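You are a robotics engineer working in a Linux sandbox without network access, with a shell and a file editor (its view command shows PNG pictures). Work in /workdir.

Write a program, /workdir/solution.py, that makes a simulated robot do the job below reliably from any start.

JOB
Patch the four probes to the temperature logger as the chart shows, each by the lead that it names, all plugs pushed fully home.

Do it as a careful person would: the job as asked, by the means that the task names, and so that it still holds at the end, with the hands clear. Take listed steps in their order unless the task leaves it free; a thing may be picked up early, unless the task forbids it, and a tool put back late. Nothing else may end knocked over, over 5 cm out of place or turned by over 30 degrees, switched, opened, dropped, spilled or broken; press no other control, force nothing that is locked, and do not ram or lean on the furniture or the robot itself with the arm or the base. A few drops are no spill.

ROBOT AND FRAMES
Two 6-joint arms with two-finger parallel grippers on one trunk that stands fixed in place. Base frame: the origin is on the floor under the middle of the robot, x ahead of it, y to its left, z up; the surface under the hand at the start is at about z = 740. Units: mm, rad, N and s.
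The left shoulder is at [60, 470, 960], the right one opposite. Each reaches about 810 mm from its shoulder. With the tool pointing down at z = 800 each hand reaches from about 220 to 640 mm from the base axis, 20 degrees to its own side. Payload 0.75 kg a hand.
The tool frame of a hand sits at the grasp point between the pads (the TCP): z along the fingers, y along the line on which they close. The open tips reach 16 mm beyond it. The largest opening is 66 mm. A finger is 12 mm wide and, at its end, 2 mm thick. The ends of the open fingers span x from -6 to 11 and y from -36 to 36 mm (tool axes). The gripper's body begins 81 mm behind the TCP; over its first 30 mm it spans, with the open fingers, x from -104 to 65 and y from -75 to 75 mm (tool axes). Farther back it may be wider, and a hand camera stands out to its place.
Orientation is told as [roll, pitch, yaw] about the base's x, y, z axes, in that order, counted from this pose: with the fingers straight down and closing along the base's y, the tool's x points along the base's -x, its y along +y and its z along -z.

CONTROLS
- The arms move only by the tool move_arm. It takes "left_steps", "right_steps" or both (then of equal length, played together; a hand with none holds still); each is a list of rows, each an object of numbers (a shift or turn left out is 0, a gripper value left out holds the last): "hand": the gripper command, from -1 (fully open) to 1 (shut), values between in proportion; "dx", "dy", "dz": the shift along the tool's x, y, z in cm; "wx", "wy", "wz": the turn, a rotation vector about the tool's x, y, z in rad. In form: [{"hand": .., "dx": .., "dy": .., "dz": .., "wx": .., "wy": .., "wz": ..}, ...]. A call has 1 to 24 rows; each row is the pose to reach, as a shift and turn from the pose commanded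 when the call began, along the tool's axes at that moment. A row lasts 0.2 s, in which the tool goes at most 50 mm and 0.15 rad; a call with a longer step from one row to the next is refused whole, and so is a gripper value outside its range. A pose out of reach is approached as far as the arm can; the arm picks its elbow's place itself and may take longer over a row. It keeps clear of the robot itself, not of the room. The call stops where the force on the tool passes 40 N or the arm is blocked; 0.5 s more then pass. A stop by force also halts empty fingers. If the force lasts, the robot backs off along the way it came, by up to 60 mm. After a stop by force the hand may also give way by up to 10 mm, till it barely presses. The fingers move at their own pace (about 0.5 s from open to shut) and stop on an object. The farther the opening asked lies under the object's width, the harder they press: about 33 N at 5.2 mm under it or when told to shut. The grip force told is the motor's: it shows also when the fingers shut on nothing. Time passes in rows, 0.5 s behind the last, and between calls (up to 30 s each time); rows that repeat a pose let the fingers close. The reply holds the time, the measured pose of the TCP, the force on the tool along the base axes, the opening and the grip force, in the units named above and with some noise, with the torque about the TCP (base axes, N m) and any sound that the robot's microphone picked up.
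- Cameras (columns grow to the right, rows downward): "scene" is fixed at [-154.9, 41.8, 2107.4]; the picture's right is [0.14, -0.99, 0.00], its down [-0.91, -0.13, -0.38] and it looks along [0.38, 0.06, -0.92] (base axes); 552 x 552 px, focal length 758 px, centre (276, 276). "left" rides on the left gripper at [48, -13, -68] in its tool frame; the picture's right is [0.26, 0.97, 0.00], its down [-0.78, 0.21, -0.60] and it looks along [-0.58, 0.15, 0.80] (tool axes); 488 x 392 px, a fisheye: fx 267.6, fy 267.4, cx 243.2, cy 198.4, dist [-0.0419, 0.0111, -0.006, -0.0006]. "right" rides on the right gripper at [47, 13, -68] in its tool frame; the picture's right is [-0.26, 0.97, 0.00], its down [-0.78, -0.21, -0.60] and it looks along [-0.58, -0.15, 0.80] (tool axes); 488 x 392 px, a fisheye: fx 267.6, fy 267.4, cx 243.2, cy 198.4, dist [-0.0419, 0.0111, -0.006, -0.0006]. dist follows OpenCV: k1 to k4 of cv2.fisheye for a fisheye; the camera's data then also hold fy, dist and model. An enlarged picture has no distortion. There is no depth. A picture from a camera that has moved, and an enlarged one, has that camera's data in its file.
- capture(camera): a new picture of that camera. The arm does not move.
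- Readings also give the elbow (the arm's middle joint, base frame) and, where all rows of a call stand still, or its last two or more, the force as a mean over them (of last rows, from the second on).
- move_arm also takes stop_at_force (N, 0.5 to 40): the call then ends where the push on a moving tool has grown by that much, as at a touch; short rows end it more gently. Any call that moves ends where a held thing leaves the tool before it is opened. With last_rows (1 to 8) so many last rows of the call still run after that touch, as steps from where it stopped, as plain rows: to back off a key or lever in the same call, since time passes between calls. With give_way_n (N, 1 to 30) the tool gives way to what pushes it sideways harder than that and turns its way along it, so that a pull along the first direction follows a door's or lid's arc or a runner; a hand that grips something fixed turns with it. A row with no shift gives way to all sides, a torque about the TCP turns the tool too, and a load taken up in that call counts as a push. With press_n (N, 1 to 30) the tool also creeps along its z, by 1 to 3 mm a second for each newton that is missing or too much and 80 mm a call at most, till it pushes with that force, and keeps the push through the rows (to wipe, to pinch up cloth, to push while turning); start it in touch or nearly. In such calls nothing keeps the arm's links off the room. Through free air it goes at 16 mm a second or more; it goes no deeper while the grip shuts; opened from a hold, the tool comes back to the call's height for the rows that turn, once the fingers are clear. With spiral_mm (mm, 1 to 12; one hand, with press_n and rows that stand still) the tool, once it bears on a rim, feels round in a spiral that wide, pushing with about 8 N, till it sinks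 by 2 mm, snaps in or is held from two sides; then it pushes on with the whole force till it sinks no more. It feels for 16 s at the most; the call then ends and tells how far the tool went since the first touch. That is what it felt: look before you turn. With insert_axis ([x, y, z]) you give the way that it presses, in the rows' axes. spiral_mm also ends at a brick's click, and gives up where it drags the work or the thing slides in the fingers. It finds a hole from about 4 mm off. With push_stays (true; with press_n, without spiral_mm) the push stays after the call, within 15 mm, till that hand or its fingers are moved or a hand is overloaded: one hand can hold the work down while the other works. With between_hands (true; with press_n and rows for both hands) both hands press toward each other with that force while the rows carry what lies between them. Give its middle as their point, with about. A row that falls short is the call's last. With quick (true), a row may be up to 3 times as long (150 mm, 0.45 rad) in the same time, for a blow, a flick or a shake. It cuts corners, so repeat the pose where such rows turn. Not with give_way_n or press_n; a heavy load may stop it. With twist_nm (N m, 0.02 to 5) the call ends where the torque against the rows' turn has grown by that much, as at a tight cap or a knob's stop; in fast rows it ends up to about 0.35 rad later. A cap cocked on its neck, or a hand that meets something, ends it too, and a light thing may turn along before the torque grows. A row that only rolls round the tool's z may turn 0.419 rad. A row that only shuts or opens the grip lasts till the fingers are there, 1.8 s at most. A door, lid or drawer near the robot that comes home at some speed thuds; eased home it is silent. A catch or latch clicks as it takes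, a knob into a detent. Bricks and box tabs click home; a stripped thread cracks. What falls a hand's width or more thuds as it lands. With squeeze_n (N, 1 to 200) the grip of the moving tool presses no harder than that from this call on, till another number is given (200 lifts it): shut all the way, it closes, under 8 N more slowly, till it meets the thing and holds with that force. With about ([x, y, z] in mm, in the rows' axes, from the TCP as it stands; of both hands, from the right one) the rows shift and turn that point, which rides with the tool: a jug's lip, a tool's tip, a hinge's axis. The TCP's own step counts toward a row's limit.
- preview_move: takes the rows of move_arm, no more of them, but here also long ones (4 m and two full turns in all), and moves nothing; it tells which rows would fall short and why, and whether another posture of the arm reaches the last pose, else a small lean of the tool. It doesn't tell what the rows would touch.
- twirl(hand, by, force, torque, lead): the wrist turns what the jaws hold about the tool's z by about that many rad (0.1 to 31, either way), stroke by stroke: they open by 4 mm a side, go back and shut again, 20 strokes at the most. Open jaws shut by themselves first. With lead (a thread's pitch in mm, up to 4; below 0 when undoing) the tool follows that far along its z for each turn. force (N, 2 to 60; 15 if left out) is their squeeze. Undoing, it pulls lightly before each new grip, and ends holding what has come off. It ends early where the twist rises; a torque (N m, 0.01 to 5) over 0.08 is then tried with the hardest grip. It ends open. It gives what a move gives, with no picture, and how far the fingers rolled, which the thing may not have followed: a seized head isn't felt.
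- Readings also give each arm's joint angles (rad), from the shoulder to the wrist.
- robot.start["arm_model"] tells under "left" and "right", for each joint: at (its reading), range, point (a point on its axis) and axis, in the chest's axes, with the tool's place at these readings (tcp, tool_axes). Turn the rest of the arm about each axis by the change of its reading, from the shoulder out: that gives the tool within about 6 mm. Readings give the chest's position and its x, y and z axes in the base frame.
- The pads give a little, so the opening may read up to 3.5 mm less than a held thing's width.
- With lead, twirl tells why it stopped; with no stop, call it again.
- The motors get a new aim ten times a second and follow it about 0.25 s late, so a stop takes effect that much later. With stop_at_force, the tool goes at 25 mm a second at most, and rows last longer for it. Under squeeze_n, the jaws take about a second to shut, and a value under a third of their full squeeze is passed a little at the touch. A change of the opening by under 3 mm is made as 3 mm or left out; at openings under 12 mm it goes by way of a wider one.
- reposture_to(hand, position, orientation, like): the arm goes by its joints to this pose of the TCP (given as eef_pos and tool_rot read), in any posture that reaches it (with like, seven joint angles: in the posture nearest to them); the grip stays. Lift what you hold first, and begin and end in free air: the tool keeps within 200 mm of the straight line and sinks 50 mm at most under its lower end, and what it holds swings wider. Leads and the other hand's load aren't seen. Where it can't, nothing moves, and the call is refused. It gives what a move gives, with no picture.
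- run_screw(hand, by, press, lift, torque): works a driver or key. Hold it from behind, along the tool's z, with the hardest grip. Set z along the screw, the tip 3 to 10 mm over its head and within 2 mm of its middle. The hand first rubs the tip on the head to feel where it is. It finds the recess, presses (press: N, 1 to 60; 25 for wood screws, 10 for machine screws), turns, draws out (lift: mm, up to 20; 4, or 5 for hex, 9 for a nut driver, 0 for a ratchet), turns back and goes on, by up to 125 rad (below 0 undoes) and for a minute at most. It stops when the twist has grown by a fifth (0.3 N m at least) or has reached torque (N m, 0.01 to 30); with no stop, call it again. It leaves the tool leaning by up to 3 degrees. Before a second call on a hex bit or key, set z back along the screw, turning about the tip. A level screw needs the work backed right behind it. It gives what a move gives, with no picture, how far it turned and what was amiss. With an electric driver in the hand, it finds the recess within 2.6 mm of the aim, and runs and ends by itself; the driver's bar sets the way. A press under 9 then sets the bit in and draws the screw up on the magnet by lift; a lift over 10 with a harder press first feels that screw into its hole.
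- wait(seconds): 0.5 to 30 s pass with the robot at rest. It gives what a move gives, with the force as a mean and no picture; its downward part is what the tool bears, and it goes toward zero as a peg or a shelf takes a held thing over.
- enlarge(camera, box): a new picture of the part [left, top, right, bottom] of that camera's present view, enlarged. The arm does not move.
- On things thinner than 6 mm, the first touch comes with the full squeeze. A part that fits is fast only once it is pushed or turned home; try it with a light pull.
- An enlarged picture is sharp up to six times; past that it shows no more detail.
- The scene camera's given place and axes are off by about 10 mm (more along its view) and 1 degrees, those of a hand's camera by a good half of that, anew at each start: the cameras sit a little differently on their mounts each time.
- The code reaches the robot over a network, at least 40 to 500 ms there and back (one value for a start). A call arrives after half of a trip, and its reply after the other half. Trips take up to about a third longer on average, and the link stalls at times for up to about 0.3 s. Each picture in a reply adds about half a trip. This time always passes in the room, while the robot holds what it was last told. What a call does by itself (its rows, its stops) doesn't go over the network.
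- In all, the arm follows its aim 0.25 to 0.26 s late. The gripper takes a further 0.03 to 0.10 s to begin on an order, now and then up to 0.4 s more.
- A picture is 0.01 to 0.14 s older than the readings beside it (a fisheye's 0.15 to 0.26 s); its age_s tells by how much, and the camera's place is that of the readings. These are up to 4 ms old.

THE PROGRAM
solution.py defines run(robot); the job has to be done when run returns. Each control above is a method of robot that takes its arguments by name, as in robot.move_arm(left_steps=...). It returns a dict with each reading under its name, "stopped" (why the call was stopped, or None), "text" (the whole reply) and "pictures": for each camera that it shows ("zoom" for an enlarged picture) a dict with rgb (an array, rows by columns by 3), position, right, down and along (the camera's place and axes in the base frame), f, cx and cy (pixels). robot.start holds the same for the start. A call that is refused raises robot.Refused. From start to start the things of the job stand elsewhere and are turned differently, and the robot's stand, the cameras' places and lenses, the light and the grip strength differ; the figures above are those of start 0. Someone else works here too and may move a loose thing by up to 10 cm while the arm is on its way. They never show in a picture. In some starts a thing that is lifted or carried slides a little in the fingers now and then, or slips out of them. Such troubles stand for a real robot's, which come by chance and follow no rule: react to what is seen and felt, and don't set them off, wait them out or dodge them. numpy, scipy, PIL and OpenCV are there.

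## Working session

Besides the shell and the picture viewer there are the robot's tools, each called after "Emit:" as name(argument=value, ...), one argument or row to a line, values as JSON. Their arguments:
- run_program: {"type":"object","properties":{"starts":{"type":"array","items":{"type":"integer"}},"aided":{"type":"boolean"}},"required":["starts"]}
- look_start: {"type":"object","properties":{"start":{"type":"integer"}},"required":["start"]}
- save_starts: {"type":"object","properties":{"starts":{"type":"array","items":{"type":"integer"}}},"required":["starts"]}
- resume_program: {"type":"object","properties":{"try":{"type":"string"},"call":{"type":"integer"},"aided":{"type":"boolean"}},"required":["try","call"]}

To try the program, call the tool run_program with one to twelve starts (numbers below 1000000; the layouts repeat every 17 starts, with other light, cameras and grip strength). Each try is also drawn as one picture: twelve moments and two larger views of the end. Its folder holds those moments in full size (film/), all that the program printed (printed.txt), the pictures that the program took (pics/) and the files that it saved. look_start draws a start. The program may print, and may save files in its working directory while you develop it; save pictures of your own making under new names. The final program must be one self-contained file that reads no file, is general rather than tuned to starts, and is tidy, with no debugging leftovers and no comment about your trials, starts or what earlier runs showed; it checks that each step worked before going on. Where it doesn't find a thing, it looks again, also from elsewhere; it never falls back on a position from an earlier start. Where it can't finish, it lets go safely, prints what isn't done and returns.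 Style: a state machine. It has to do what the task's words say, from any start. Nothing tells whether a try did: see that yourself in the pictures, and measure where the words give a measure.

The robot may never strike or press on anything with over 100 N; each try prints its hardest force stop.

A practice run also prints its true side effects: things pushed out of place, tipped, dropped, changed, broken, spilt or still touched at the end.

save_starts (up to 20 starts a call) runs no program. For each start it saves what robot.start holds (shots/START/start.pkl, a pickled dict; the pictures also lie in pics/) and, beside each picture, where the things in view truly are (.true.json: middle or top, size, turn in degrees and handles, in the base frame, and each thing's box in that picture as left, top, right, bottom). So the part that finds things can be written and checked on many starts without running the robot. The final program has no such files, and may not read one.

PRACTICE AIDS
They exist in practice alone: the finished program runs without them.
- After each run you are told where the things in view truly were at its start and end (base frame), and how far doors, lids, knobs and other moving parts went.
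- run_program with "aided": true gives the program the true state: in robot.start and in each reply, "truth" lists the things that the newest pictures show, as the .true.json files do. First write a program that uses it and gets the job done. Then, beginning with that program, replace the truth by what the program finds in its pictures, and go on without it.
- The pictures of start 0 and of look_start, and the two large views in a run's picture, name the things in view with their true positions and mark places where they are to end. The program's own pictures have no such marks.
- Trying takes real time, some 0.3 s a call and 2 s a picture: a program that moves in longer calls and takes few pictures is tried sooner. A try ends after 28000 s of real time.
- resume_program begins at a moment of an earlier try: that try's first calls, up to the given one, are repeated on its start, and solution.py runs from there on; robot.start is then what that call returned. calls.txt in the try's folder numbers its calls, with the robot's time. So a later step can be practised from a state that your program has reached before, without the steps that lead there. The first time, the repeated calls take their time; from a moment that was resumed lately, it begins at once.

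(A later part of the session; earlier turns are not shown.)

View /workdir/v.png

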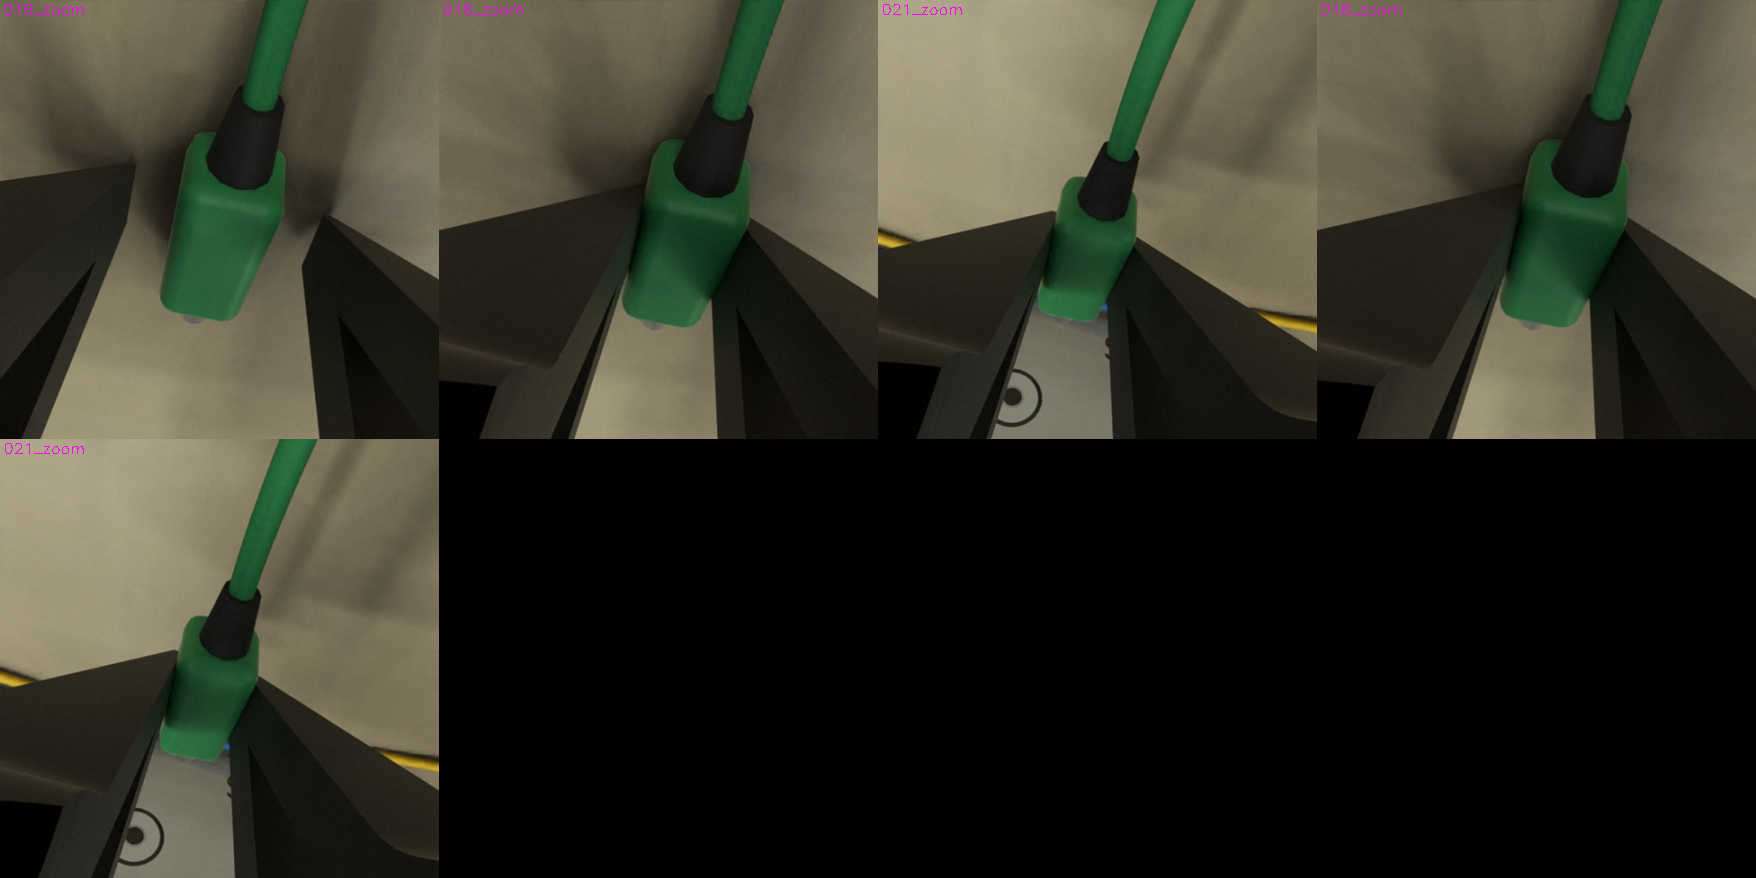

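```bash
cd /workdir && ls -la . src dev runs && wc -l src/*.py && cat src/_head.py src/a_geometry.py src/b_kinematics.py
```

```text
.:
total 1048
drwxr-xr-x  8 agent agent    4096 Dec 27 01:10 .
drwxr-xr-x 22 root  root     4096 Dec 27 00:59 ..
drwxr-xr-x  3 agent agent    4096 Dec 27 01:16 dev
drwxr-xr-x  2 agent agent    4096 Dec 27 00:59 pics
drwxr-xr-x 24 agent agent    4096 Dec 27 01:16 runs
drwxr-xr-x 19 agent agent    4096 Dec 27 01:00 shots
-rw-r--r--  1 agent agent   28138 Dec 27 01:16 solution.py
drwxr-xr-x  2 agent agent    4096 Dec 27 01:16 src
drwxr-xr-x  3 agent agent    4096 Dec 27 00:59 start0
-rw-r--r--  1 agent agent 1009482 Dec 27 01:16 v.png

dev:
total 816
drwxr-xr-x 3 agent agent   4096 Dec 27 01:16 .
drwxr-xr-x 8 agent agent   4096 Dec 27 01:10 ..
drwxr-xr-x 2 agent agent   4096 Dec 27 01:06 __pycache__
-rw-r--r-- 1 agent agent    833 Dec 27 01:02 base.py
-rw-r--r-- 1 agent agent    685 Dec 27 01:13 build.py
-rw-r--r-- 1 agent agent    867 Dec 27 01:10 core.py
-rw-r--r-- 1 agent agent   1796 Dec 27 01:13 exp1.py
-rw-r--r-- 1 agent agent   3666 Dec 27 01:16 exp2.py
-rw-r--r-- 1 agent agent   4086 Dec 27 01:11 ffit.pkl
-rw-r--r-- 1 agent agent   2099 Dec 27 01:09 fingers.py
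-rw-r--r-- 1 agent agent   2633 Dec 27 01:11 fingers2.py
-rw-r--r-- 1 agent agent 764487 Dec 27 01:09 fobs.pkl
-rw-r--r-- 1 agent agent   1129 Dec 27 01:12 fric.py
-rw-r--r-- 1 agent agent   1933 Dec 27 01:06 logger.py
-rw-r--r-- 1 agent agent   1955 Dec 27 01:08 metro.py
-rw-r--r-- 1 agent agent    816 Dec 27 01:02 mont.py
-rw-r--r-- 1 agent agent   1855 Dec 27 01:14 plugcal.py
-rw-r--r-- 1 agent agent   1744 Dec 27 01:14 ringcal.py

runs:
total 96
drwxr-xr-x 24 agent agent 4096 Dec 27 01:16 .
drwxr-xr-x  8 agent agent 4096 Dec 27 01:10 ..
drwxr-xr-x  3 agent agent 4096 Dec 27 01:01 002_start7
drwxr-xr-x  4 agent agent 4096 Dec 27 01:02 003_start0
drwxr-xr-x  4 agent agent 4096 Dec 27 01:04 004_start0
drwxr-xr-x  4 agent agent 4096 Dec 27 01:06 005_start0
drwxr-xr-x  4 agent agent 4096 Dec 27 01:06 005_start1
drwxr-xr-x  4 agent agent 4096 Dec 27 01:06 005_start2
drwxr-xr-x  4 agent agent 4096 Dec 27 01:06 005_start3
drwxr-xr-x  4 agent agent 4096 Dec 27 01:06 005_start4
drwxr-xr-x  4 agent agent 4096 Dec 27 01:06 005_start5
drwxr-xr-x  4 agent agent 4096 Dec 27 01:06 005_start6
drwxr-xr-x  4 agent agent 4096 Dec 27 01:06 005_start7
drwxr-xr-x  4 agent agent 4096 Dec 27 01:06 005_start8
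drwxr-xr-x  4 agent agent 4096 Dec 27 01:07 006_start10
drwxr-xr-x  4 agent agent 4096 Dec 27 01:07 006_start11
drwxr-xr-x  4 agent agent 4096 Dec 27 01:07 006_start12
drwxr-xr-x  4 agent agent 4096 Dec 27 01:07 006_start13
drwxr-xr-x  4 agent agent 4096 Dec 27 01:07 006_start14
drwxr-xr-x  4 agent agent 4096 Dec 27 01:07 006_start15
drwxr-xr-x  4 agent agent 4096 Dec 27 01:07 006_start16
drwxr-xr-x  4 agent agent 4096 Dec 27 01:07 006_start9
drwxr-xr-x  4 agent agent 4096 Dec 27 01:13 007_start0
drwxr-xr-x  4 agent agent 4096 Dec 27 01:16 008_start0

src:
total 44
drwxr-xr-x 2 agent agent 4096 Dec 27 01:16 .
drwxr-xr-x 8 agent agent 4096 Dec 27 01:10 ..
-rw-r--r-- 1 agent agent  223 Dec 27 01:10 _head.py
-rw-r--r-- 1 agent agent 7722 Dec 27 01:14 a_geometry.py
-rw-r--r-- 1 agent agent 3002 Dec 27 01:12 b_kinematics.py
-rw-r--r-- 1 agent agent 5270 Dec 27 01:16 c_models.py
-rw-r--r-- 1 agent agent 6289 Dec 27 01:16 d_arm.py
-rw-r--r-- 1 agent agent 1774 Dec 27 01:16 e_vision.py
    8 src/_head.py
  179 src/a_geometry.py
   63 src/b_kinematics.py
  112 src/c_models.py
  130 src/d_arm.py
   30 src/e_vision.py
  522 total
from collections import namedtuple
from itertools import permutations

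import cv2
import numpy as np
from numpy.linalg import inv, norm
from scipy.ndimage import map_coordinates
from scipy.spatial.transform import Rotation
# --------------------------------------------------------------------------- geometry

X, Y, Z = np.eye(3)
GREY = np.ones(3) / 3


def unit(v):
    v = np.asarray(v, float)
    return v / np.maximum(np.linalg.norm(v, axis=-1, keepdims=True), 1e-9)


def frame(place=(0, 0, 0), axes=np.eye(3)):
    """A pose as a 4 x 4 matrix."""
    pose = np.eye(4)
    pose[:3, :3], pose[:3, 3] = axes, place
    return pose


def turn(rotvec):
    return frame(axes=cv2.Rodrigues(np.asarray(rotvec, float))[0])


def rotvec(pose):
    return Rotation.from_matrix(pose[:3, :3]).as_rotvec()


def nudge(six):
    """The pose that turns by six[:3] and shifts by six[3:]."""
    return frame(six[3:]) @ turn(six[:3])


def apply(pose, points):
    return np.asarray(points, float) @ pose[:3, :3].T + pose[:3, 3]


def gap_between(a, b):
    """Distance and angle between two poses."""
    return norm(a[:3, 3] - b[:3, 3]), norm(rotvec(inv(a) @ b))


def raised(pose, height):
    return frame(height * Z) @ pose


def grid(*ranges):
    return np.stack(np.meshgrid(*ranges, indexing="ij"), -1).reshape(-1, len(ranges))


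# --------------------------------------------------------------------------- pictures

class View:
    """A picture and the pose of its camera; fix corrects that pose in the camera's own axes."""

    def __init__(self, picture, fix=np.eye(4)):
        axes = np.stack([picture[key] for key in ("right", "down", "along")], 1)
        self.pose = frame(picture["position"], Rotation.from_matrix(axes).as_matrix()) @ fix
        self.focal = np.array([picture["f"], picture.get("fy", picture["f"])])
        self.centre = np.array([picture["cx"], picture["cy"]]) - 0.5
        self.dist = picture.get("dist") if picture.get("model") == "fisheye" else None
        self.rgb = np.asarray(picture.get("rgb", np.zeros((1, 1, 3))), np.float32)

    @property
    def eye(self):
        return self.pose[:3, 3]

    def project(self, points):
        local = (np.asarray(points, float) - self.eye) @ self.pose[:3, :3]
        if self.dist is None:
            flat = local[..., :2] / np.maximum(local[..., 2:], 1e-3)
        else:
            radius = np.maximum(norm(local[..., :2], axis=-1, keepdims=True), 1e-9)
            angle = np.minimum(np.arctan2(radius, local[..., 2:]), 1.5)
            bent = angle * (1 + sum(k * angle ** (2 * i + 2) for i, k in enumerate(self.dist)))
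            flat = local[..., :2] * bent / radius
        return flat * self.focal + self.centre

    def rays(self, pixels):
        """Directions through pixels of an enlarged (undistorted) picture."""
        flat = (np.asarray(pixels, float) - self.centre) / self.focal
        return unit(np.concatenate([flat, np.ones_like(flat[..., :1])], -1)) @ self.pose[:3, :3].T

    def holds(self, pixels, margin=1.0):
        size = np.array(self.rgb.shape[1::-1]) - 1
        return np.all((pixels >= margin) & (pixels <= size - margin), -1)


def sample(image, pixels):
    """Bilinear values of a colour image."""
    where = [pixels[..., 1], pixels[..., 0]]
    return np.stack([map_coordinates(image[..., k], where, order=1, mode="nearest") for k in range(3)], -1)


def smooth(image, sigma):
    return cv2.GaussianBlur(np.ascontiguousarray(image, np.float32), (0, 0), sigma)


# An outline is an array of samples, each a point, a tangent, the way in which the picture rises
# across the edge, and the mix of red, green and blue that rises.

def edge(start, end, count, towards, mix=GREY):
    points = start + np.linspace(0, 1, count)[:, None] * (end - start)
    return np.stack(np.broadcast_arrays(points, unit(end - start), towards, mix), 1)


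def ring(centre, radius, outward, count, mix=GREY):
    """A circle about the x axis; the picture rises outward (1) or inward (-1)."""
    angles = np.arange(count) * 2 * np.pi / count
    spokes = np.outer(np.cos(angles), Y) + np.outer(np.sin(angles), Z)
    return np.stack(np.broadcast_arrays(centre + radius * spokes, np.cross(X, spokes), outward * spokes, mix), 1)


def project_outline(view, pose, outline):
    """Pixels of an outline, and there the unit normals that point to its brighter side."""
    points, tangents, towards = outline[:, 0], outline[:, 1], outline[:, 2]
    pixels, ahead, beside = view.project(apply(pose, [points, points + 0.1 * tangents, points + 0.1 * towards]))
    normals = unit((ahead - pixels)[:, ::-1] * [1, -1])
    return pixels, normals * np.sign(np.sum(normals * (beside - pixels), 1))[:, None]


def find_edges(image, pixels, normals, mixes, reach):
    """Along each normal, the offset to the best rising edge and its steepness."""
    steps = np.arange(-np.ceil(reach) - 1.5, np.ceil(reach) + 1.6, 0.5)
    profile = np.sum(sample(image, pixels[:, None] + steps[:, None] * normals[:, None]) * mixes[:, None], -1)
    slope, steps = profile[:, 2:] - profile[:, :-2], steps[1:-1]
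    inner = slope[:, 1:-1]
    peak = (inner >= slope[:, :-2]) & (inner >= slope[:, 2:])
    best = np.argmax(np.where(peak, inner, 0) * np.exp(-0.5 * (steps[1:-1] / reach) ** 2), 1)
    rows = np.arange(len(best))
    before, at, after = (slope[rows, best + k] for k in range(3))
    shift = np.clip(0.5 * (before - after) / np.minimum(before - 2 * at + after, -1e-6), -1, 1)
    return steps[best + 1] + 0.5 * shift, np.where(peak[rows, best], at, 0)


Fit = namedtuple("Fit", "pose found sigma")


def fit_outline(view, image, outline_at, guess, pivot, spread, reaches, start=None, faint=0.25):
    """Move a model till its outline lies on the image's edges.

    The pose may differ from guess by about spread (turns, then shifts, in the pivot's axes).
    Returns the pose, which outline samples met an edge, and the spread that is left.
    """
    spread = np.asarray(spread, float)
    relative = inv(pivot) @ guess
    offset = np.eye(4) if start is None else inv(pivot) @ start @ inv(relative)
    six = np.r_[rotvec(offset), offset[:3, 3]]
    steps = np.diag([1e-4] * 3 + [1e-2] * 3)
    for reach in reaches:
        pose = pivot @ nudge(six) @ relative
        outline = outline_at(pose)
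        pixels, normals = project_outline(view, pose, outline)
        offsets, steepness = find_edges(image, pixels, normals, outline[:, 3], reach)
        steepness *= view.holds(pixels, 3)
        usable = steepness > max(faint * np.percentile(steepness, 85), 1.0)
        targets = np.sum(pixels * normals, 1) + offsets

        def misses(value):
            moved = apply(pivot @ nudge(value) @ relative, outline[:, 0])
            return np.sum(view.project(moved) * normals, 1) - targets

        for scale in (reach, reach / 2, reach / 3, reach / 3):
            miss = misses(six)
            slopes = np.stack([(misses(six + step) - miss) / step.sum() for step in steps], 1)
            weights = usable / (1 + (miss / scale) ** 2) ** 2 / (0.8 + 0.4 * reach) ** 2
            normal = slopes.T @ (slopes * weights[:, None]) + np.diag(spread ** -2.0)
            six = six - np.linalg.solve(normal, slopes.T @ (weights * miss) + six / spread ** 2)
    found = usable & (np.abs(misses(six)) < 1.0)
    return Fit(pivot @ nudge(six) @ relative, found, np.sqrt(np.diag(inv(normal))))


def best_shift(view, image, outline, pose, shifts, width):
    """Of some shifts in the base frame, the one that lays the outline on the best edges."""
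    _, normals = project_outline(view, pose, outline)
    pixels = view.project(apply(pose, outline[:, 0]) + shifts[:, None])
    soft = smooth(image, 0.6 * width)
    rise = sample(soft, pixels + width * normals) - sample(soft, pixels - width * normals)
    rise = np.sum(rise * outline[:, 3], -1)
    scores = np.mean(np.sign(rise) * np.sqrt(np.abs(rise)) * view.holds(pixels), 1)
    return shifts[np.argmax(scores)]
# --------------------------------------------------------------------------- kinematics

DOWN = np.diag([-1.0, 1.0, -1.0])       # the tool's axes with the fingers straight down
MOVING = [0, 1, 3, 4, 5, 6]             # the third of the seven joint readings is a dummy


class Linkage:
    """Forward and inverse kinematics of one arm, from the model that the robot gives."""

    def __init__(self, model, chest):
        self.rest = np.array(model["at"])[MOVING]
        self.limits = np.array(model["range"])[MOVING]
        self.points = apply(chest, model["point"])[MOVING]
        self.axes = unit(np.array(model["axis"])[MOVING] @ chest[:3, :3].T)
        self.tool = chest @ frame(model["tcp"], Rotation.from_matrix(np.transpose(model["tool_axes"])).as_matrix())

    def forward(self, joints):
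        """The tool's pose, and how it turns and shifts with each joint."""
        chain, points, axes = np.eye(4), [], []
        for point, axis, change in zip(self.points, self.axes, joints - self.rest):
            points.append(apply(chain, point))
            axes.append(chain[:3, :3] @ axis)
            link = turn(axis * change)
            link[:3, 3] = point - link[:3, :3] @ point
            chain = chain @ link
        pose = chain @ self.tool
        return pose, np.vstack([np.transpose(axes), np.cross(axes, pose[:3, 3] - points).T])

    def solve(self, pose):
        """Joint angles for a pose with the elbow up and the wrist bent down; None out of reach."""
        shoulder, elbow, wrist = self.points[[1, 2, 4]]
        upper, fore = norm(elbow - shoulder), norm(wrist - elbow)
        reach = apply(pose @ inv(self.tool), wrist) - shoulder
        span = norm(reach)
        if not abs(upper - fore) + 1 < span < upper + fore - 1:
            return None

        def bearing(v):
            return np.arctan2(v[1], v[0])

        def dip(v):
            return np.arctan2(norm(v[:2]), v[2])

        def opposite(a, b, c):
            return np.arccos((a * a + b * b - c * c) / (2 * a * b))

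        joints = self.rest.copy()
        joints[0] += self.axes[0, 2] * (bearing(reach) - bearing(wrist - shoulder))
        for sign, v in ((1, reach), (-1, wrist - shoulder)):
            joints[1] += sign * (dip(v) - opposite(upper, norm(v), fore))
            joints[2] -= sign * opposite(upper, fore, norm(v))
        joints[3:] = 0
        straight, slopes = self.forward(joints)
        roll, bend = slopes[:3, 3], slopes[:3, 4]
        basis = np.stack([np.cross(bend, roll), bend, roll], 1)
        rest = basis.T @ pose[:3, :3] @ straight[:3, :3].T @ basis
        joints[3:] = (np.arctan2(rest[1, 2], rest[0, 2]), np.arccos(np.clip(rest[2, 2], -1, 1)),
                      np.arctan2(rest[2, 1], -rest[2, 0]) * np.sign(slopes[:3, 5] @ roll))
        return joints

    def slack(self, joints):
        """The least angle that any joint has left to the end of its range."""
        return min(np.min(joints - self.limits[:, 0]), np.min(self.limits[:, 1] - joints))
```

```bash
cd /workdir && cat src/c_models.py src/d_arm.py src/e_vision.py
```

```text
# --------------------------------------------------------------------------- the things and their outlines

TABLE_Z = 740.0
TIP_Z = 16.0                            # the fingertips, in the tool frame
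FULL_GAP = 66.0
PLUG_HALF = np.array([15.0, 7.0, 7.0])  # a plug's body; its x points along the pin
PLUG_ROUND = 2.5
PIN_LENGTH = 10.0
BOOT_LENGTH = 10.0                      # the black sleeve where the cord leaves the body
BOOT_RADII = (3.2, 5.0)
CORD_RADIUS = 2.0
PITCH = 56.0                            # from socket to socket
SOCKET_Z = 42.0
RING_RADII = (3.25, 9.15, 10.6)          # the hole, the bright ring and the dark rim round it

# The red, green and blue channels whose difference shows a lead against the white-balanced table.
COLOURS = {"red": (0, 1), "green": (1, 0), "blue": (2, 0), "yellow": (1, 2)}


def colour_mix(colour):
    more, less = COLOURS[colour]
    return np.eye(3)[more] - np.eye(3)[less]


def finger_outline(gap):
    """The edges of both fingertips as the hand's camera sees them, in the tool frame."""
    parts = []
    for side in (1, -1):
        flip = np.array([1, side, 1])
        near, far = np.array([5.44, gap / 2, TIP_Z]), np.array([-4.35, gap / 2, TIP_Z])
        outer, inner = np.array([0.204, 0.435, -1]), np.array([-0.352, 0.096, -1])
        corner = near + 1.93 * Y
        parts += [edge((corner + 2 * outer) * flip, (corner + 16 * outer) * flip, 14, X + Z),
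                  edge((near - 1.5 * X) * flip, (far + 1.5 * X) * flip, 10, (Z - Y) * flip),
                  edge((far + 2 * inner) * flip, (far + 24 * inner) * flip, 14, (-X - Y) * flip)]
    return np.concatenate(parts)


def behind_fingers(points, eye, gap, margin):
    """Which points (tool frame) the fingers hide from the eye."""
    depths = np.arange(0.0, 72.0, 1.5)
    share = (TIP_Z - depths - eye[2]) / np.maximum(points[:, 2:] - eye[2], 1e-3)
    x, y = (eye[k] + share * (points[:, k:k + 1] - eye[k]) for k in (0, 1))
    inside = ((share < 1) & (x > -4.35 - 0.352 * depths - margin) & (x < 5.44 + 0.3 * depths + margin)
              & (np.abs(y) > gap / 2 - margin) & (np.abs(y) < gap / 2 + 2 + 0.5 * depths + margin))
    return inside.any(1)


def behind_plug(points, eye, margin):
    """Which points (plug frame) a plug's body hides from the eye."""
    sight = points - eye
    sight = np.where(np.abs(sight) < 1e-6, 1e-6, sight)
    ends = np.sort([(-PLUG_HALF - margin - eye) / sight, (PLUG_HALF + margin - eye) / sight], 0)
    enter, leave = ends[0].max(1), ends[1].min(1)
    return (enter < leave) & (enter < 1)


def behind_rod(points, eye, xs, radii):
    """Which points (plug frame) a round part on the plug's axis hides from the eye."""
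    share = np.linspace(0.6, 0.995, 80)[:, None]
    spots = eye + share * (points - eye)[:, None]
    radius = np.interp(spots[..., 0], xs, radii, left=0, right=0)
    return np.any(norm(spots[..., 1:], axis=-1) < radius, 1)


def plug_outline(eye, colour):
    """The silhouette of a plug's rounded body and of its boot, from an eye in the plug's frame."""
    mix = colour_mix(colour)
    core, body = PLUG_HALF - PLUG_ROUND, []
    for k, axis in enumerate(np.eye(3)):
        others = [i for i in range(3) if i != k]
        for signs in grid((1, -1), (1, -1)):
            middle = np.zeros(3)
            middle[others] = signs * core[others]
            sight = (eye - middle) * (1 - axis)
            lean = min(PLUG_ROUND / norm(sight), 1.0)
            for way in (1, -1):
                normal = lean * unit(sight) + way * np.sqrt(1 - lean ** 2) * np.cross(axis, unit(sight))
                if np.all(normal[others] * signs >= 0):
                    touch = middle + PLUG_ROUND * normal
                    body.append(edge(touch - core[k] * axis, touch + core[k] * axis, int(3 * core[k]), -normal, mix))
    body = np.concatenate(body)
    base, end = -PLUG_HALF[0], -PLUG_HALF[0] - BOOT_LENGTH
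    body = body[~behind_rod(body[:, 0], eye, (end, base), np.add(BOOT_RADII, 0.7))]

    sight = unit(eye * (1 - X))
    boot = []
    for way in (1, -1):
        lean = BOOT_RADII[1] / norm(eye[1:])
        slope = (BOOT_RADII[1] - BOOT_RADII[0]) / BOOT_LENGTH
        lean = np.clip(lean + slope * (eye[0] - base) / norm(eye[1:]), -1, 1)
        normal = lean * sight + way * np.sqrt(1 - lean ** 2) * np.cross(X, sight)
        boot.append(edge(end * X + BOOT_RADII[0] * normal, base * X + BOOT_RADII[1] * normal, 14, normal)[1:-4])
    boot = np.concatenate(boot)
    parts = [body, boot[~behind_plug(boot[:, 0], eye, 0.3)]]
    if eye[0] < base - 10:
        collar = ring(base * X, BOOT_RADII[1], 1, 48, mix)
        rim = ring(end * X, BOOT_RADII[0], 1, 48)
        clear = np.abs(rim[:, 0] @ np.cross(X, sight)) > CORD_RADIUS
        parts += [collar[collar[:, 2] @ sight > 0.3], rim[clear & (rim[:, 2] @ sight < 0)]]
    return np.concatenate(parts)


def socket_place(index):
    """A socket in its box's frame: x into the face, y to the left, z up, from the middle of the row."""
    return (1.5 - index) * PITCH * Y


def socket_outline(index, pale_face):
    centre = socket_place(index)
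    rings = [ring(centre, RING_RADII[0], 1, 16), ring(centre, RING_RADII[1], -1, 40)]
    return np.concatenate(rings + [ring(centre, RING_RADII[2], 1, 40)] * pale_face)
# --------------------------------------------------------------------------- the arms

ROW_KEYS = ("dx", "dy", "dz", "wx", "wy", "wz")
DEAD_BAND = np.array([0.0055, 0.007, 0.006, 0.005, 0.0045, 0.008])    # rad that a joint lags by friction


class Setback(Exception):
    """A step did not work; the state machine decides how to go on."""


def tool_pose(place, yaw=0.0, tilt=0.0, roll=0.0):
    """Fingers down, then tilted forward, rolled about the forward line and turned about the vertical."""
    return frame(place) @ turn(yaw * Z) @ turn(roll * X) @ turn(-tilt * Y) @ frame(axes=DOWN)


def hand_value(gap):
    return float(np.clip(1 - 2 * gap / FULL_GAP, -1, 1))


class Arm:
    """One arm with its gripper and camera. Poses are in the base frame as this arm reads it."""

    def __init__(self, robot, name):
        self.robot, self.name, self.side = robot, name, 1 if name == "left" else -1
        start = robot.start
        chest = frame(start["chest position"], np.transpose(start["chest axes"]))
        self.linkage = Linkage(start["arm_model"][name], chest)
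        self.read(start)
        self.aim = self.pose
        self.lag = np.zeros(6)
        self.lens = {key: value for key, value in start["pictures"][name].items() if key != "rgb"}
        self.lens_size = np.array(start["pictures"][name]["rgb"].shape[1::-1])
        self.mount = inv(self.pose) @ View(self.lens).pose
        self.fix = np.eye(4)
        self.balance = np.ones(3)

    def read(self, reply):
        def value(key):
            return np.array(reply[f"{self.name}_{key}"], float)

        self.pose = frame(value("eef_pos"), Rotation.from_euler("xyz", value("tool_rot")).as_matrix() @ DOWN)
        self.joints = value("joint angles")[MOVING]
        self.gap, self.force = float(value("finger_gap")), value("ft_force")

    def angles(self, pose):
        joints = self.linkage.solve(pose)
        if joints is None:
            raise Setback("a pose is out of reach")
        return joints

    def play(self, aims, gap=None, **options):
        """Command a list of poses, a row each. Returns the last reply."""
        for first in range(0, len(aims), 24):
            part, rows = aims[first:first + 24], []
            for aim in part:
                step = inv(self.aim) @ aim
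                rows.append(dict(zip(ROW_KEYS, map(float, np.r_[step[:3, 3] / 10, rotvec(step)]))))
                if gap is not None:
                    rows[-1]["hand"] = hand_value(gap)
            aim_before, before = self.linkage.solve(self.aim), self.linkage.solve(self.pose)
            reply = self.robot.move_arm(**{f"{self.name}_steps": rows}, **options)
            self.read(reply)
            self.aim = part[-1]
            ends = [self.linkage.solve(self.aim), self.linkage.solve(self.pose), aim_before, before]
            if reply["stopped"] or "press_n" in options or any(end is None for end in ends):
                self.aim, self.lag = self.pose, np.zeros(6)
                break
            moved = ends[1] - before
            pulled = np.clip(self.lag + ends[0] - aim_before - moved, -DEAD_BAND, DEAD_BAND)
            self.lag = np.where(np.abs(moved) > 2 * DEAD_BAND, np.sign(moved) * DEAD_BAND, pulled)
        return reply

    def path(self, start, end, step):
        """Rows along a straight line; the tool turns the way its joints would take it."""
        first, last = self.angles(start), self.angles(end)
        distance, angle = gap_between(start, end)
        count = int(np.ceil(max(distance / step, angle / 0.11, np.abs(last - first).max() / 0.2, 1)))
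        while True:
            aims = [start]
            for share in np.arange(1, count) / count:
                between = self.linkage.forward(first + share * (last - first))[0]
                aims.append(frame(start[:3, 3] + share * (end - start)[:3, 3], between[:3, :3]))
            aims.append(end)
            if all(gap_between(a, b)[1] < 0.14 for a, b in zip(aims, aims[1:])):
                return aims[1:]
            count += 2

    def go(self, *poses, gap=None, step=40.0):
        """Move through free air by way of the given poses."""
        aims, start = [], self.aim
        for pose in poses:
            aims += self.path(start, pose, step)
            start = pose
        reply = self.play(aims + [start], gap)
        if reply["stopped"]:
            raise Setback(f"a move was stopped ({reply['stopped']})")

    def creep(self, target, point=np.zeros(3), step=10.0, **options):
        """A short, exact move: each joint's aim is led by as much as its friction holds it back."""
        now, wanted = self.angles(self.pose), self.angles(target)
        _, slopes = self.linkage.forward(now)
        lever = self.pose[:3, :3] @ point
        effect = (wanted - now) * norm(slopes[3:] + np.cross(slopes[:3].T, lever).T, axis=0)
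        lead = np.where(np.abs(effect) > 0.15, np.sign(effect) * DEAD_BAND, 0.5 * self.lag)
        change = np.where(np.abs(effect) > 0.15, wanted - now, 0) + lead - self.lag
        aim = self.angles(self.aim)
        end = self.linkage.forward(aim + change)[0] @ inv(self.linkage.forward(aim)[0]) @ self.aim
        return self.play(self.path(self.aim, end, step) + [end] * 2, **options)

    def set_gap(self, gap):
        self.play([self.aim] * 2, gap)

    def look(self, points, margin=0.0):
        """An enlarged picture of the given points and a margin (mm) round them."""
        camera = View(self.lens)
        camera.pose = self.pose @ self.mount @ self.fix
        points = np.reshape(points, (-1, 3))
        pixels = camera.project(points)
        pad = margin * camera.focal[0] / norm(points - camera.eye, axis=1, keepdims=True)
        low = np.clip((pixels - pad).min(0), 0, self.lens_size - 60)
        high = np.clip((pixels + pad).max(0), low + 60, self.lens_size)
        box = [int(v) for v in np.r_[low, high]]
        return self.view(self.robot.enlarge(camera=self.name, box=box)["pictures"]["zoom"])

    def view(self, picture):
        """A picture of this hand's camera with the table's tint taken out; .tool is the tool's pose in it."""
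        view = View(picture, self.fix)
        view.tool = view.pose @ inv(self.mount @ self.fix)
        view.rgb = view.rgb * self.balance.astype(np.float32)
        return view
# --------------------------------------------------------------------------- finding things in pictures

def fit_fingers(view, gap):
    """Where the fingers truly are, as seen by a camera that sits a little off on its mount."""
    image, outline = 100 * np.log(smooth(view.rgb, 0.7) + 30), finger_outline(gap)
    steps = np.arange(-13.5, 13.6, 1.5)
    shift = best_shift(view, image, outline, view.tool, grid(steps, steps, steps) @ view.tool[:3, :3].T, 5)
    return fit_outline(view, image, lambda pose: outline, view.tool, view.pose, [0.007] * 3 + [6] * 3,
                       (12, 8, 5, 3, 2, 1.5), start=frame(shift) @ view.tool)


def fit_plug(view, colour, gap, guess, pivot, spread, reach, start=None):
    """Refine a plug's pose; reach (mm) is how far its edges may lie from where they are expected."""
    def outline_at(pose):
        outline = plug_outline(apply(inv(pose), view.eye), colour)
        to_tool = inv(view.tool)
        return outline[~behind_fingers(apply(to_tool @ pose, outline[:, 0]), apply(to_tool, view.eye), gap, -0.5)]

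    scale = view.focal[0] / norm(guess[:3, 3] - view.eye)
    reaches = np.r_[np.geomspace(max(reach * scale, 3), 2, 6), 2]
    return fit_outline(view, smooth(view.rgb, 0.9), outline_at, guess, pivot, spread, reaches, start)


def colour_masks(rgb):
    """For each lead's colour, where a white-balanced picture shows it."""
    red, green, blue = np.moveaxis(smooth(rgb, 0.7), -1, 0)
    return {"red": red - np.maximum(green, blue) > 0.38 * (red + 20),
            "green": green - np.maximum(red, blue) > 0.17 * (green + 20),
            "blue": (blue - red > 0.62 * (blue + 20)) & (blue - green > 0.25 * blue) & (blue > 70),
            "yellow": (green - blue > 0.33 * (green + 20)) & (red > 0.8 * green)}
```

```bash
cd /workdir && cat dev/core.py dev/logger.py dev/build.py dev/mont.py dev/exp2.py
```

```text
import glob, sys, os, pickle
sys.path.insert(0,'/workdir/dev')
for _f in ['/workdir/src/_head.py']+sorted(glob.glob('/workdir/src/[a-y]_*.py')):
    exec(compile(open(_f).read(),_f,'exec'))
from logger import load, rgb
from mont import mont
np.set_printoptions(precision=3,suppress=True,linewidth=170)
def read_pose(r,h): return frame(r[h+'_eef_pos'], Rotation.from_euler('xyz', r[h+'_tool_rot']).as_matrix() @ np.diag([-1.,1,-1]))
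def draw(view, pose, outline, found=None, im=None, k=1):
    if im is None: im=cv2.resize(view.rgb[:,:,::-1].clip(0,255).astype(np.uint8),None,fx=k,fy=k,interpolation=cv2.INTER_CUBIC)
    px=view.project(apply(pose,outline[:,0]))
    for i,q in enumerate(px):
        if abs(q).max()<5000: cv2.circle(im,tuple((((q+0.5)*k-0.5)*16).astype(int)),10,(0,255,0) if found is None or found[i] else (255,0,255),-1,cv2.LINE_AA,4)
    return im
import pickle, cv2, numpy as np, glob
class Logged:
    """dev-only wrapper: records every call and reply"""
    def __init__(self, robot):
        self._r = robot; self.Refused = robot.Refused; self.start = robot.start
        self.f = open('log.pkl', 'wb'); self.n = 0; self._dump('start', {}, robot.start)
    def _dump(self, name, kw, r):
        r = dict(r); r['pictures'] = {c: {k: v for k, v in p.items() if k != 'rgb'} for c, p in r.get('pictures', {}).items()}
        pickle.dump((self.n, name, kw, r), self.f); self.f.flush()
    def note(self, tag, data):
        pickle.dump((self.n, 'note', tag, data), self.f); self.f.flush()
    def __getattr__(self, name):
        fn = getattr(self._r, name)
        def call(**kw):
            r = fn(**kw); self.n += 1; self._dump(name, kw, r); return r
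        return call
def load(run, images=True):
    """entries (n, name, kw, reply); pictures get 'file' (and 'rgb'); picture replies get the last readings under 'state'"""
    if not run.startswith('/') and not run.startswith('runs'): run = glob.glob(f'/workdir/runs/{run}_*')[0]
    out = []
    with open(f'{run}/log.pkl', 'rb') as f:
        while True:
            try: out.append(pickle.load(f))
            except (EOFError, pickle.UnpicklingError): break
    files = sorted(glob.glob(f'{run}/pics/*.png'), key=lambda s: int(s.split('/')[-1].split('_')[0]))
    state = None
    for n, name, kw, r in out:
        if name == 'note': continue
        if 'left_eef_pos' in r: state = r
        else: r['state'] = state
        for c, p in r['pictures'].items():
            k = next((i for i, f in enumerate(files) if f.endswith(f'_{c}.png')), None)
            if k is None: continue
            p['file'] = files.pop(k)
            if images: p['rgb'] = cv2.imread(p['file'])[:, :, ::-1].copy()
    return out
def rgb(p):
    if 'rgb' not in p: return dict(p, rgb=cv2.imread(p['file'])[:, :, ::-1].copy())
    return p
import glob, sys
# build.py [extra.py]: solution.py = src parts (+ experiment); with "final" the logger is left out
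parts=['/workdir/src/_head.py']+sorted(glob.glob('/workdir/src/[a-y]_*.py'))
text='\n\n'.join(open(f).read() for f in parts)
if len(sys.argv)>1 and sys.argv[1]!='final': text+='\n\n'+open(sys.argv[1]).read()
else: text+='\n\n'+open('/workdir/src/z_run.py').read()
if sys.argv[1:]!=['final']:
    text+='''

import sys; sys.path.insert(0,'/workdir/dev')
from logger import Logged
np.set_printoptions(precision=3,suppress=True,linewidth=170)
_run=run
def run(robot): _run(Logged(robot))
'''
open('/workdir/solution.py','w').write(text)
compile(text,'solution.py','exec')
import sys, cv2, numpy as np
def mont(files, out, cols=3, scale=1.0, label=True):
    ims=[]
    for f in files:
        im=cv2.imread(f) if isinstance(f,str) else f.copy()
        if scale!=1: im=cv2.resize(im,None,fx=scale,fy=scale,interpolation=cv2.INTER_CUBIC if scale>1 else cv2.INTER_AREA)
        if label and isinstance(f,str): cv2.putText(im,f.split('/')[-1][:-4],(3,14),0,0.5,(255,0,255),1)
        ims.append(im)
    H=max(i.shape[0] for i in ims); W=max(i.shape[1] for i in ims)
    rows=(len(ims)+cols-1)//cols
    M=np.zeros((rows*H,min(cols,len(ims))*W,3),np.uint8)
    for k,im in enumerate(ims):
        M[k//cols*H:k//cols*H+im.shape[0],k%cols*W:k%cols*W+im.shape[1]]=im
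    cv2.imwrite(out,M)
if __name__=='__main__':
    mont(sys.argv[3:], '/workdir/v.png', int(sys.argv[1]), float(sys.argv[2]))
def calibrate(arm):
    arm.go(tool_pose([300, arm.side*400, 940]), gap=50)
    v=arm.look(apply(arm.pose,finger_outline(50)[:,0]),10)
    w=np.median(v.rgb[:200].reshape(-1,3),0); arm.balance=w.mean()/w
    F=fit_fingers(v,arm.gap); arm.fix=inv(arm.mount)@inv(F.pose)@v.pose
    print('fix',arm.fix[:3,3],rotvec(arm.fix),F.found.mean())
def see_plug(arm,colour,g,margin):
    v=arm.look(g[:3,3],margin)
    m=colour_masks(v.rgb)[colour].astype(np.uint8); k=int(9*v.focal[0]/norm(g[:3,3]-v.eye))|1
    m=cv2.morphologyEx(m,cv2.MORPH_OPEN,cv2.getStructuringElement(cv2.MORPH_ELLIPSE,(k,k)))
    ys,xs=np.nonzero(m); c=np.array([xs.mean(),ys.mean()])
    st=g.copy(); st[:3,3]=v.eye+v.rays(c)*norm(g[:3,3]-v.eye)
    F=fit_plug(v,colour,arm.gap,g,g,[.05,.05,.3,15,15,15],4,st)
    print('plug',F.pose[:3,3],np.degrees(Rotation.from_matrix(F.pose[:3,:3]).as_euler('xyz')),F.found.mean().round(2),F.sigma)
    return F.pose
def see_box(arm,box,idx,held,search):
    v=arm.look([apply(box,socket_place(idx)),apply(arm.pose@held,[-25,0,0])],16); im=smooth(v.rgb,0.8)
    H=fit_plug(v,'green',arm.gap,v.tool@held,v.tool@held,[.03,.1,.03,3,1,3],2); held=inv(v.tool)@H.pose
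    def ol(T):
        o=np.concatenate([socket_outline(k,arm.side>0) for k in range(4)]); P=apply(T,o[:,0])
        a,e=apply(inv(H.pose),P),apply(inv(H.pose),v.eye)
        hid=behind_fingers(apply(inv(v.tool),P),apply(inv(v.tool),v.eye),arm.gap,1.0)|behind_plug(a,e,.5)|behind_rod(a,e,(15,25.5),(3,3))
        return o[~hid&v.holds(v.project(P))]
    st=box
    if search:
        r=np.arange(-search,search+.1,1); o=socket_outline(idx,arm.side>0)
        st=frame(best_shift(v,im,o,box,grid([-6,0,6],r,r),3))@box
    F=fit_outline(v,im,ol,box,v.tool,[.01,.01,.01,4,4,4] if search else [.003]*3+[1]*3,(8,6,4,3,2,2),st)
    rel=inv(F.pose@frame(socket_place(idx)))@H.pose
    print('  tip',apply(rel,[25,0,0]),np.degrees(rotvec(rel)),'held',held[:3,3],np.degrees(rotvec(held@turn([0,0,0])@inv(HELD))),'box',F.pose[:3,3],'found',H.found.mean().round(2),F.found.mean().round(2),len(F.found),'F',arm.force,'gap',arm.gap)
    return F.pose,held
TILT=0.35
GRIP=tool_pose([1,0,-3.3],0,TILT)@frame([-.5,0,-TIP_Z]); HELD=inv(GRIP)
def run(robot):
    L,R=Arm(robot,'left'),Arm(robot,'right')
    R.go(tool_pose([330,-300,1000]))
    calibrate(L)
    g=frame([396,504,747])@turn([0,0,1.41])
    L.go(raised(g@GRIP,45),gap=30); g=see_plug(L,'green',g,45)
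    L.go(raised(g@GRIP,16)); g=see_plug(L,'green',g,30)
    for k in range(3):
        T=raised(g@GRIP,16); L.creep(T); print('err',L.pose[:3,3]-T[:3,3],L.lag)
    g=see_plug(L,'green',g,30)
    for k in range(2):
        T=g@GRIP; L.creep(T); print('err',L.pose[:3,3]-T[:3,3],L.lag,L.force)
    g=see_plug(L,'green',g,30); print('in tool',(inv(L.pose)@g)[:3,3],HELD[:3,3])
    L.set_gap(0); print('gap',L.gap); L.look(g[:3,3],30)
    box=frame([486,276,783]); idx=3; held=HELD
    def goal(back): return box@frame(socket_place(idx)-X*(25+back))@inv(held)
    L.go(raised(L.aim,45),goal(50),step=25)
    box,held=see_box(L,box,idx,held,15)
    for back in (20,8,8,3,3,1):
        L.creep(goal(back),apply(held,[25,0,0])); box,held=see_box(L,box,idx,held,0)
    d=box[:3,0]
    for k in range(16):
        r=L.play([frame(2*d)@L.aim]*3); print([l for l in r['text'].split('\n') if not l.startswith(('left','right','chest','t:'))], L.pose[:3,3]); box,held=see_box(L,box,idx,held,0)
        if L.force[0]<-28: break
    L.play([frame(-1.0*d*max(0,-L.force[0])/1.5)@L.aim]*3); box,held=see_box(L,box,idx,held,0)
    L.set_gap(30); L.go(raised(L.aim,25)); L.look(apply(box,socket_place(idx)-X*20),40)
    L.go(raised(L.aim,100)); robot.capture(camera='left')
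```

View /workdir/start0/pics/000_scene.png

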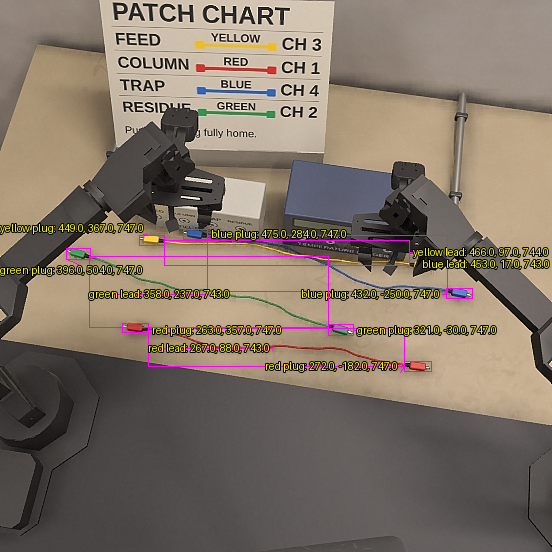

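```bash
cd /workdir && ls runs/008_start0 runs/008_start0/pics && cat runs/008_start0/printed.txt && python3 dev/mont.py 4 0.8 $(ls runs/008_start0/pics/*.png | tail -8)
```

```text
runs/008_start0:
calls.txt
film
film.png
log.pkl
pics
printed.txt
solution.py

runs/008_start0/pics:
000_left.json
000_left.png
000_right.json
000_right.png
000_scene.json
000_scene.png
003_zoom.json
003_zoom.png
006_zoom.json
006_zoom.png
008_zoom.json
008_zoom.png
013_zoom.json
013_zoom.png
016_zoom.json
016_zoom.png
018_zoom.json
018_zoom.png
021_zoom.json
021_zoom.png
fix [-0.676  4.37   9.417] [ 0.     0.002 -0.006] 0.9868421052631579
plug [397.354 510.969 747.137] [ 0.108 -2.924 81.259] 0.88 [0.014 0.015 0.005 0.447 0.069 0.594]
plug [398.517 511.069 747.688] [ 0.319 -3.218 81.058] 0.82 [0.01  0.009 0.003 0.292 0.052 0.328]
err [-0.555  0.162  0.155] [ 0.002  0.006 -0.005 -0.005  0.004  0.003]
err [ 0.745 -1.838 -0.645] [-0.005 -0.007  0.005  0.003 -0.004  0.001]
err [-0.555  1.662  0.355] [-0.004 -0.004 -0.005 -0.     0.004 -0.001]
plug [398.462 510.667 748.053] [ 0.464 -3.192 81.176] 0.84 [0.01  0.008 0.003 0.25  0.051 0.292]
err [ 1.859 -0.834 -0.312] [ 0.003  0.007 -0.004 -0.005 -0.004 -0.005] [-5.4  1.4  5.6]
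err [-0.241 -1.334 -0.412] [-0.005 -0.007  0.006  0.005  0.004  0.001] [ 3.3 -0.7 -1.8]
plug [399.08  510.916 748.037] [ 0.564 -3.431 80.955] 0.71 [0.012 0.007 0.003 0.294 0.055 0.252]
in tool [-1.523 -0.577 12.847] [ 0.308  0.    12.557]
gap 12.9
Traceback (most recent call last):
  File "solution.py", line 601, in run
    def run(robot): _run(Logged(robot))
                    ~~~~^^^^^^^^^^^^^^^
  File "solution.py", line 585, in run
    box,held=see_box(L,box,idx,held,15)
             ~~~~~~~^^^^^^^^^^^^^^^^^^^
  File "solution.py", line 562, in see_box
    F=fit_outline(v,im,ol,box,v.tool,[.01,.01,.01,4,4,4] if search else [.003]*3+[1]*3,(8,6,4,3,2,2),st)
  File "solution.py", line 164, in fit_outline
    usable = steepness > max(faint * np.percentile(steepness, 85), 1.0)
                                     ~~~~~~~~~~~~~^^^^^^^^^^^^^^^
IndexError: index -1 is out of bounds for axis 0 with size 0
```

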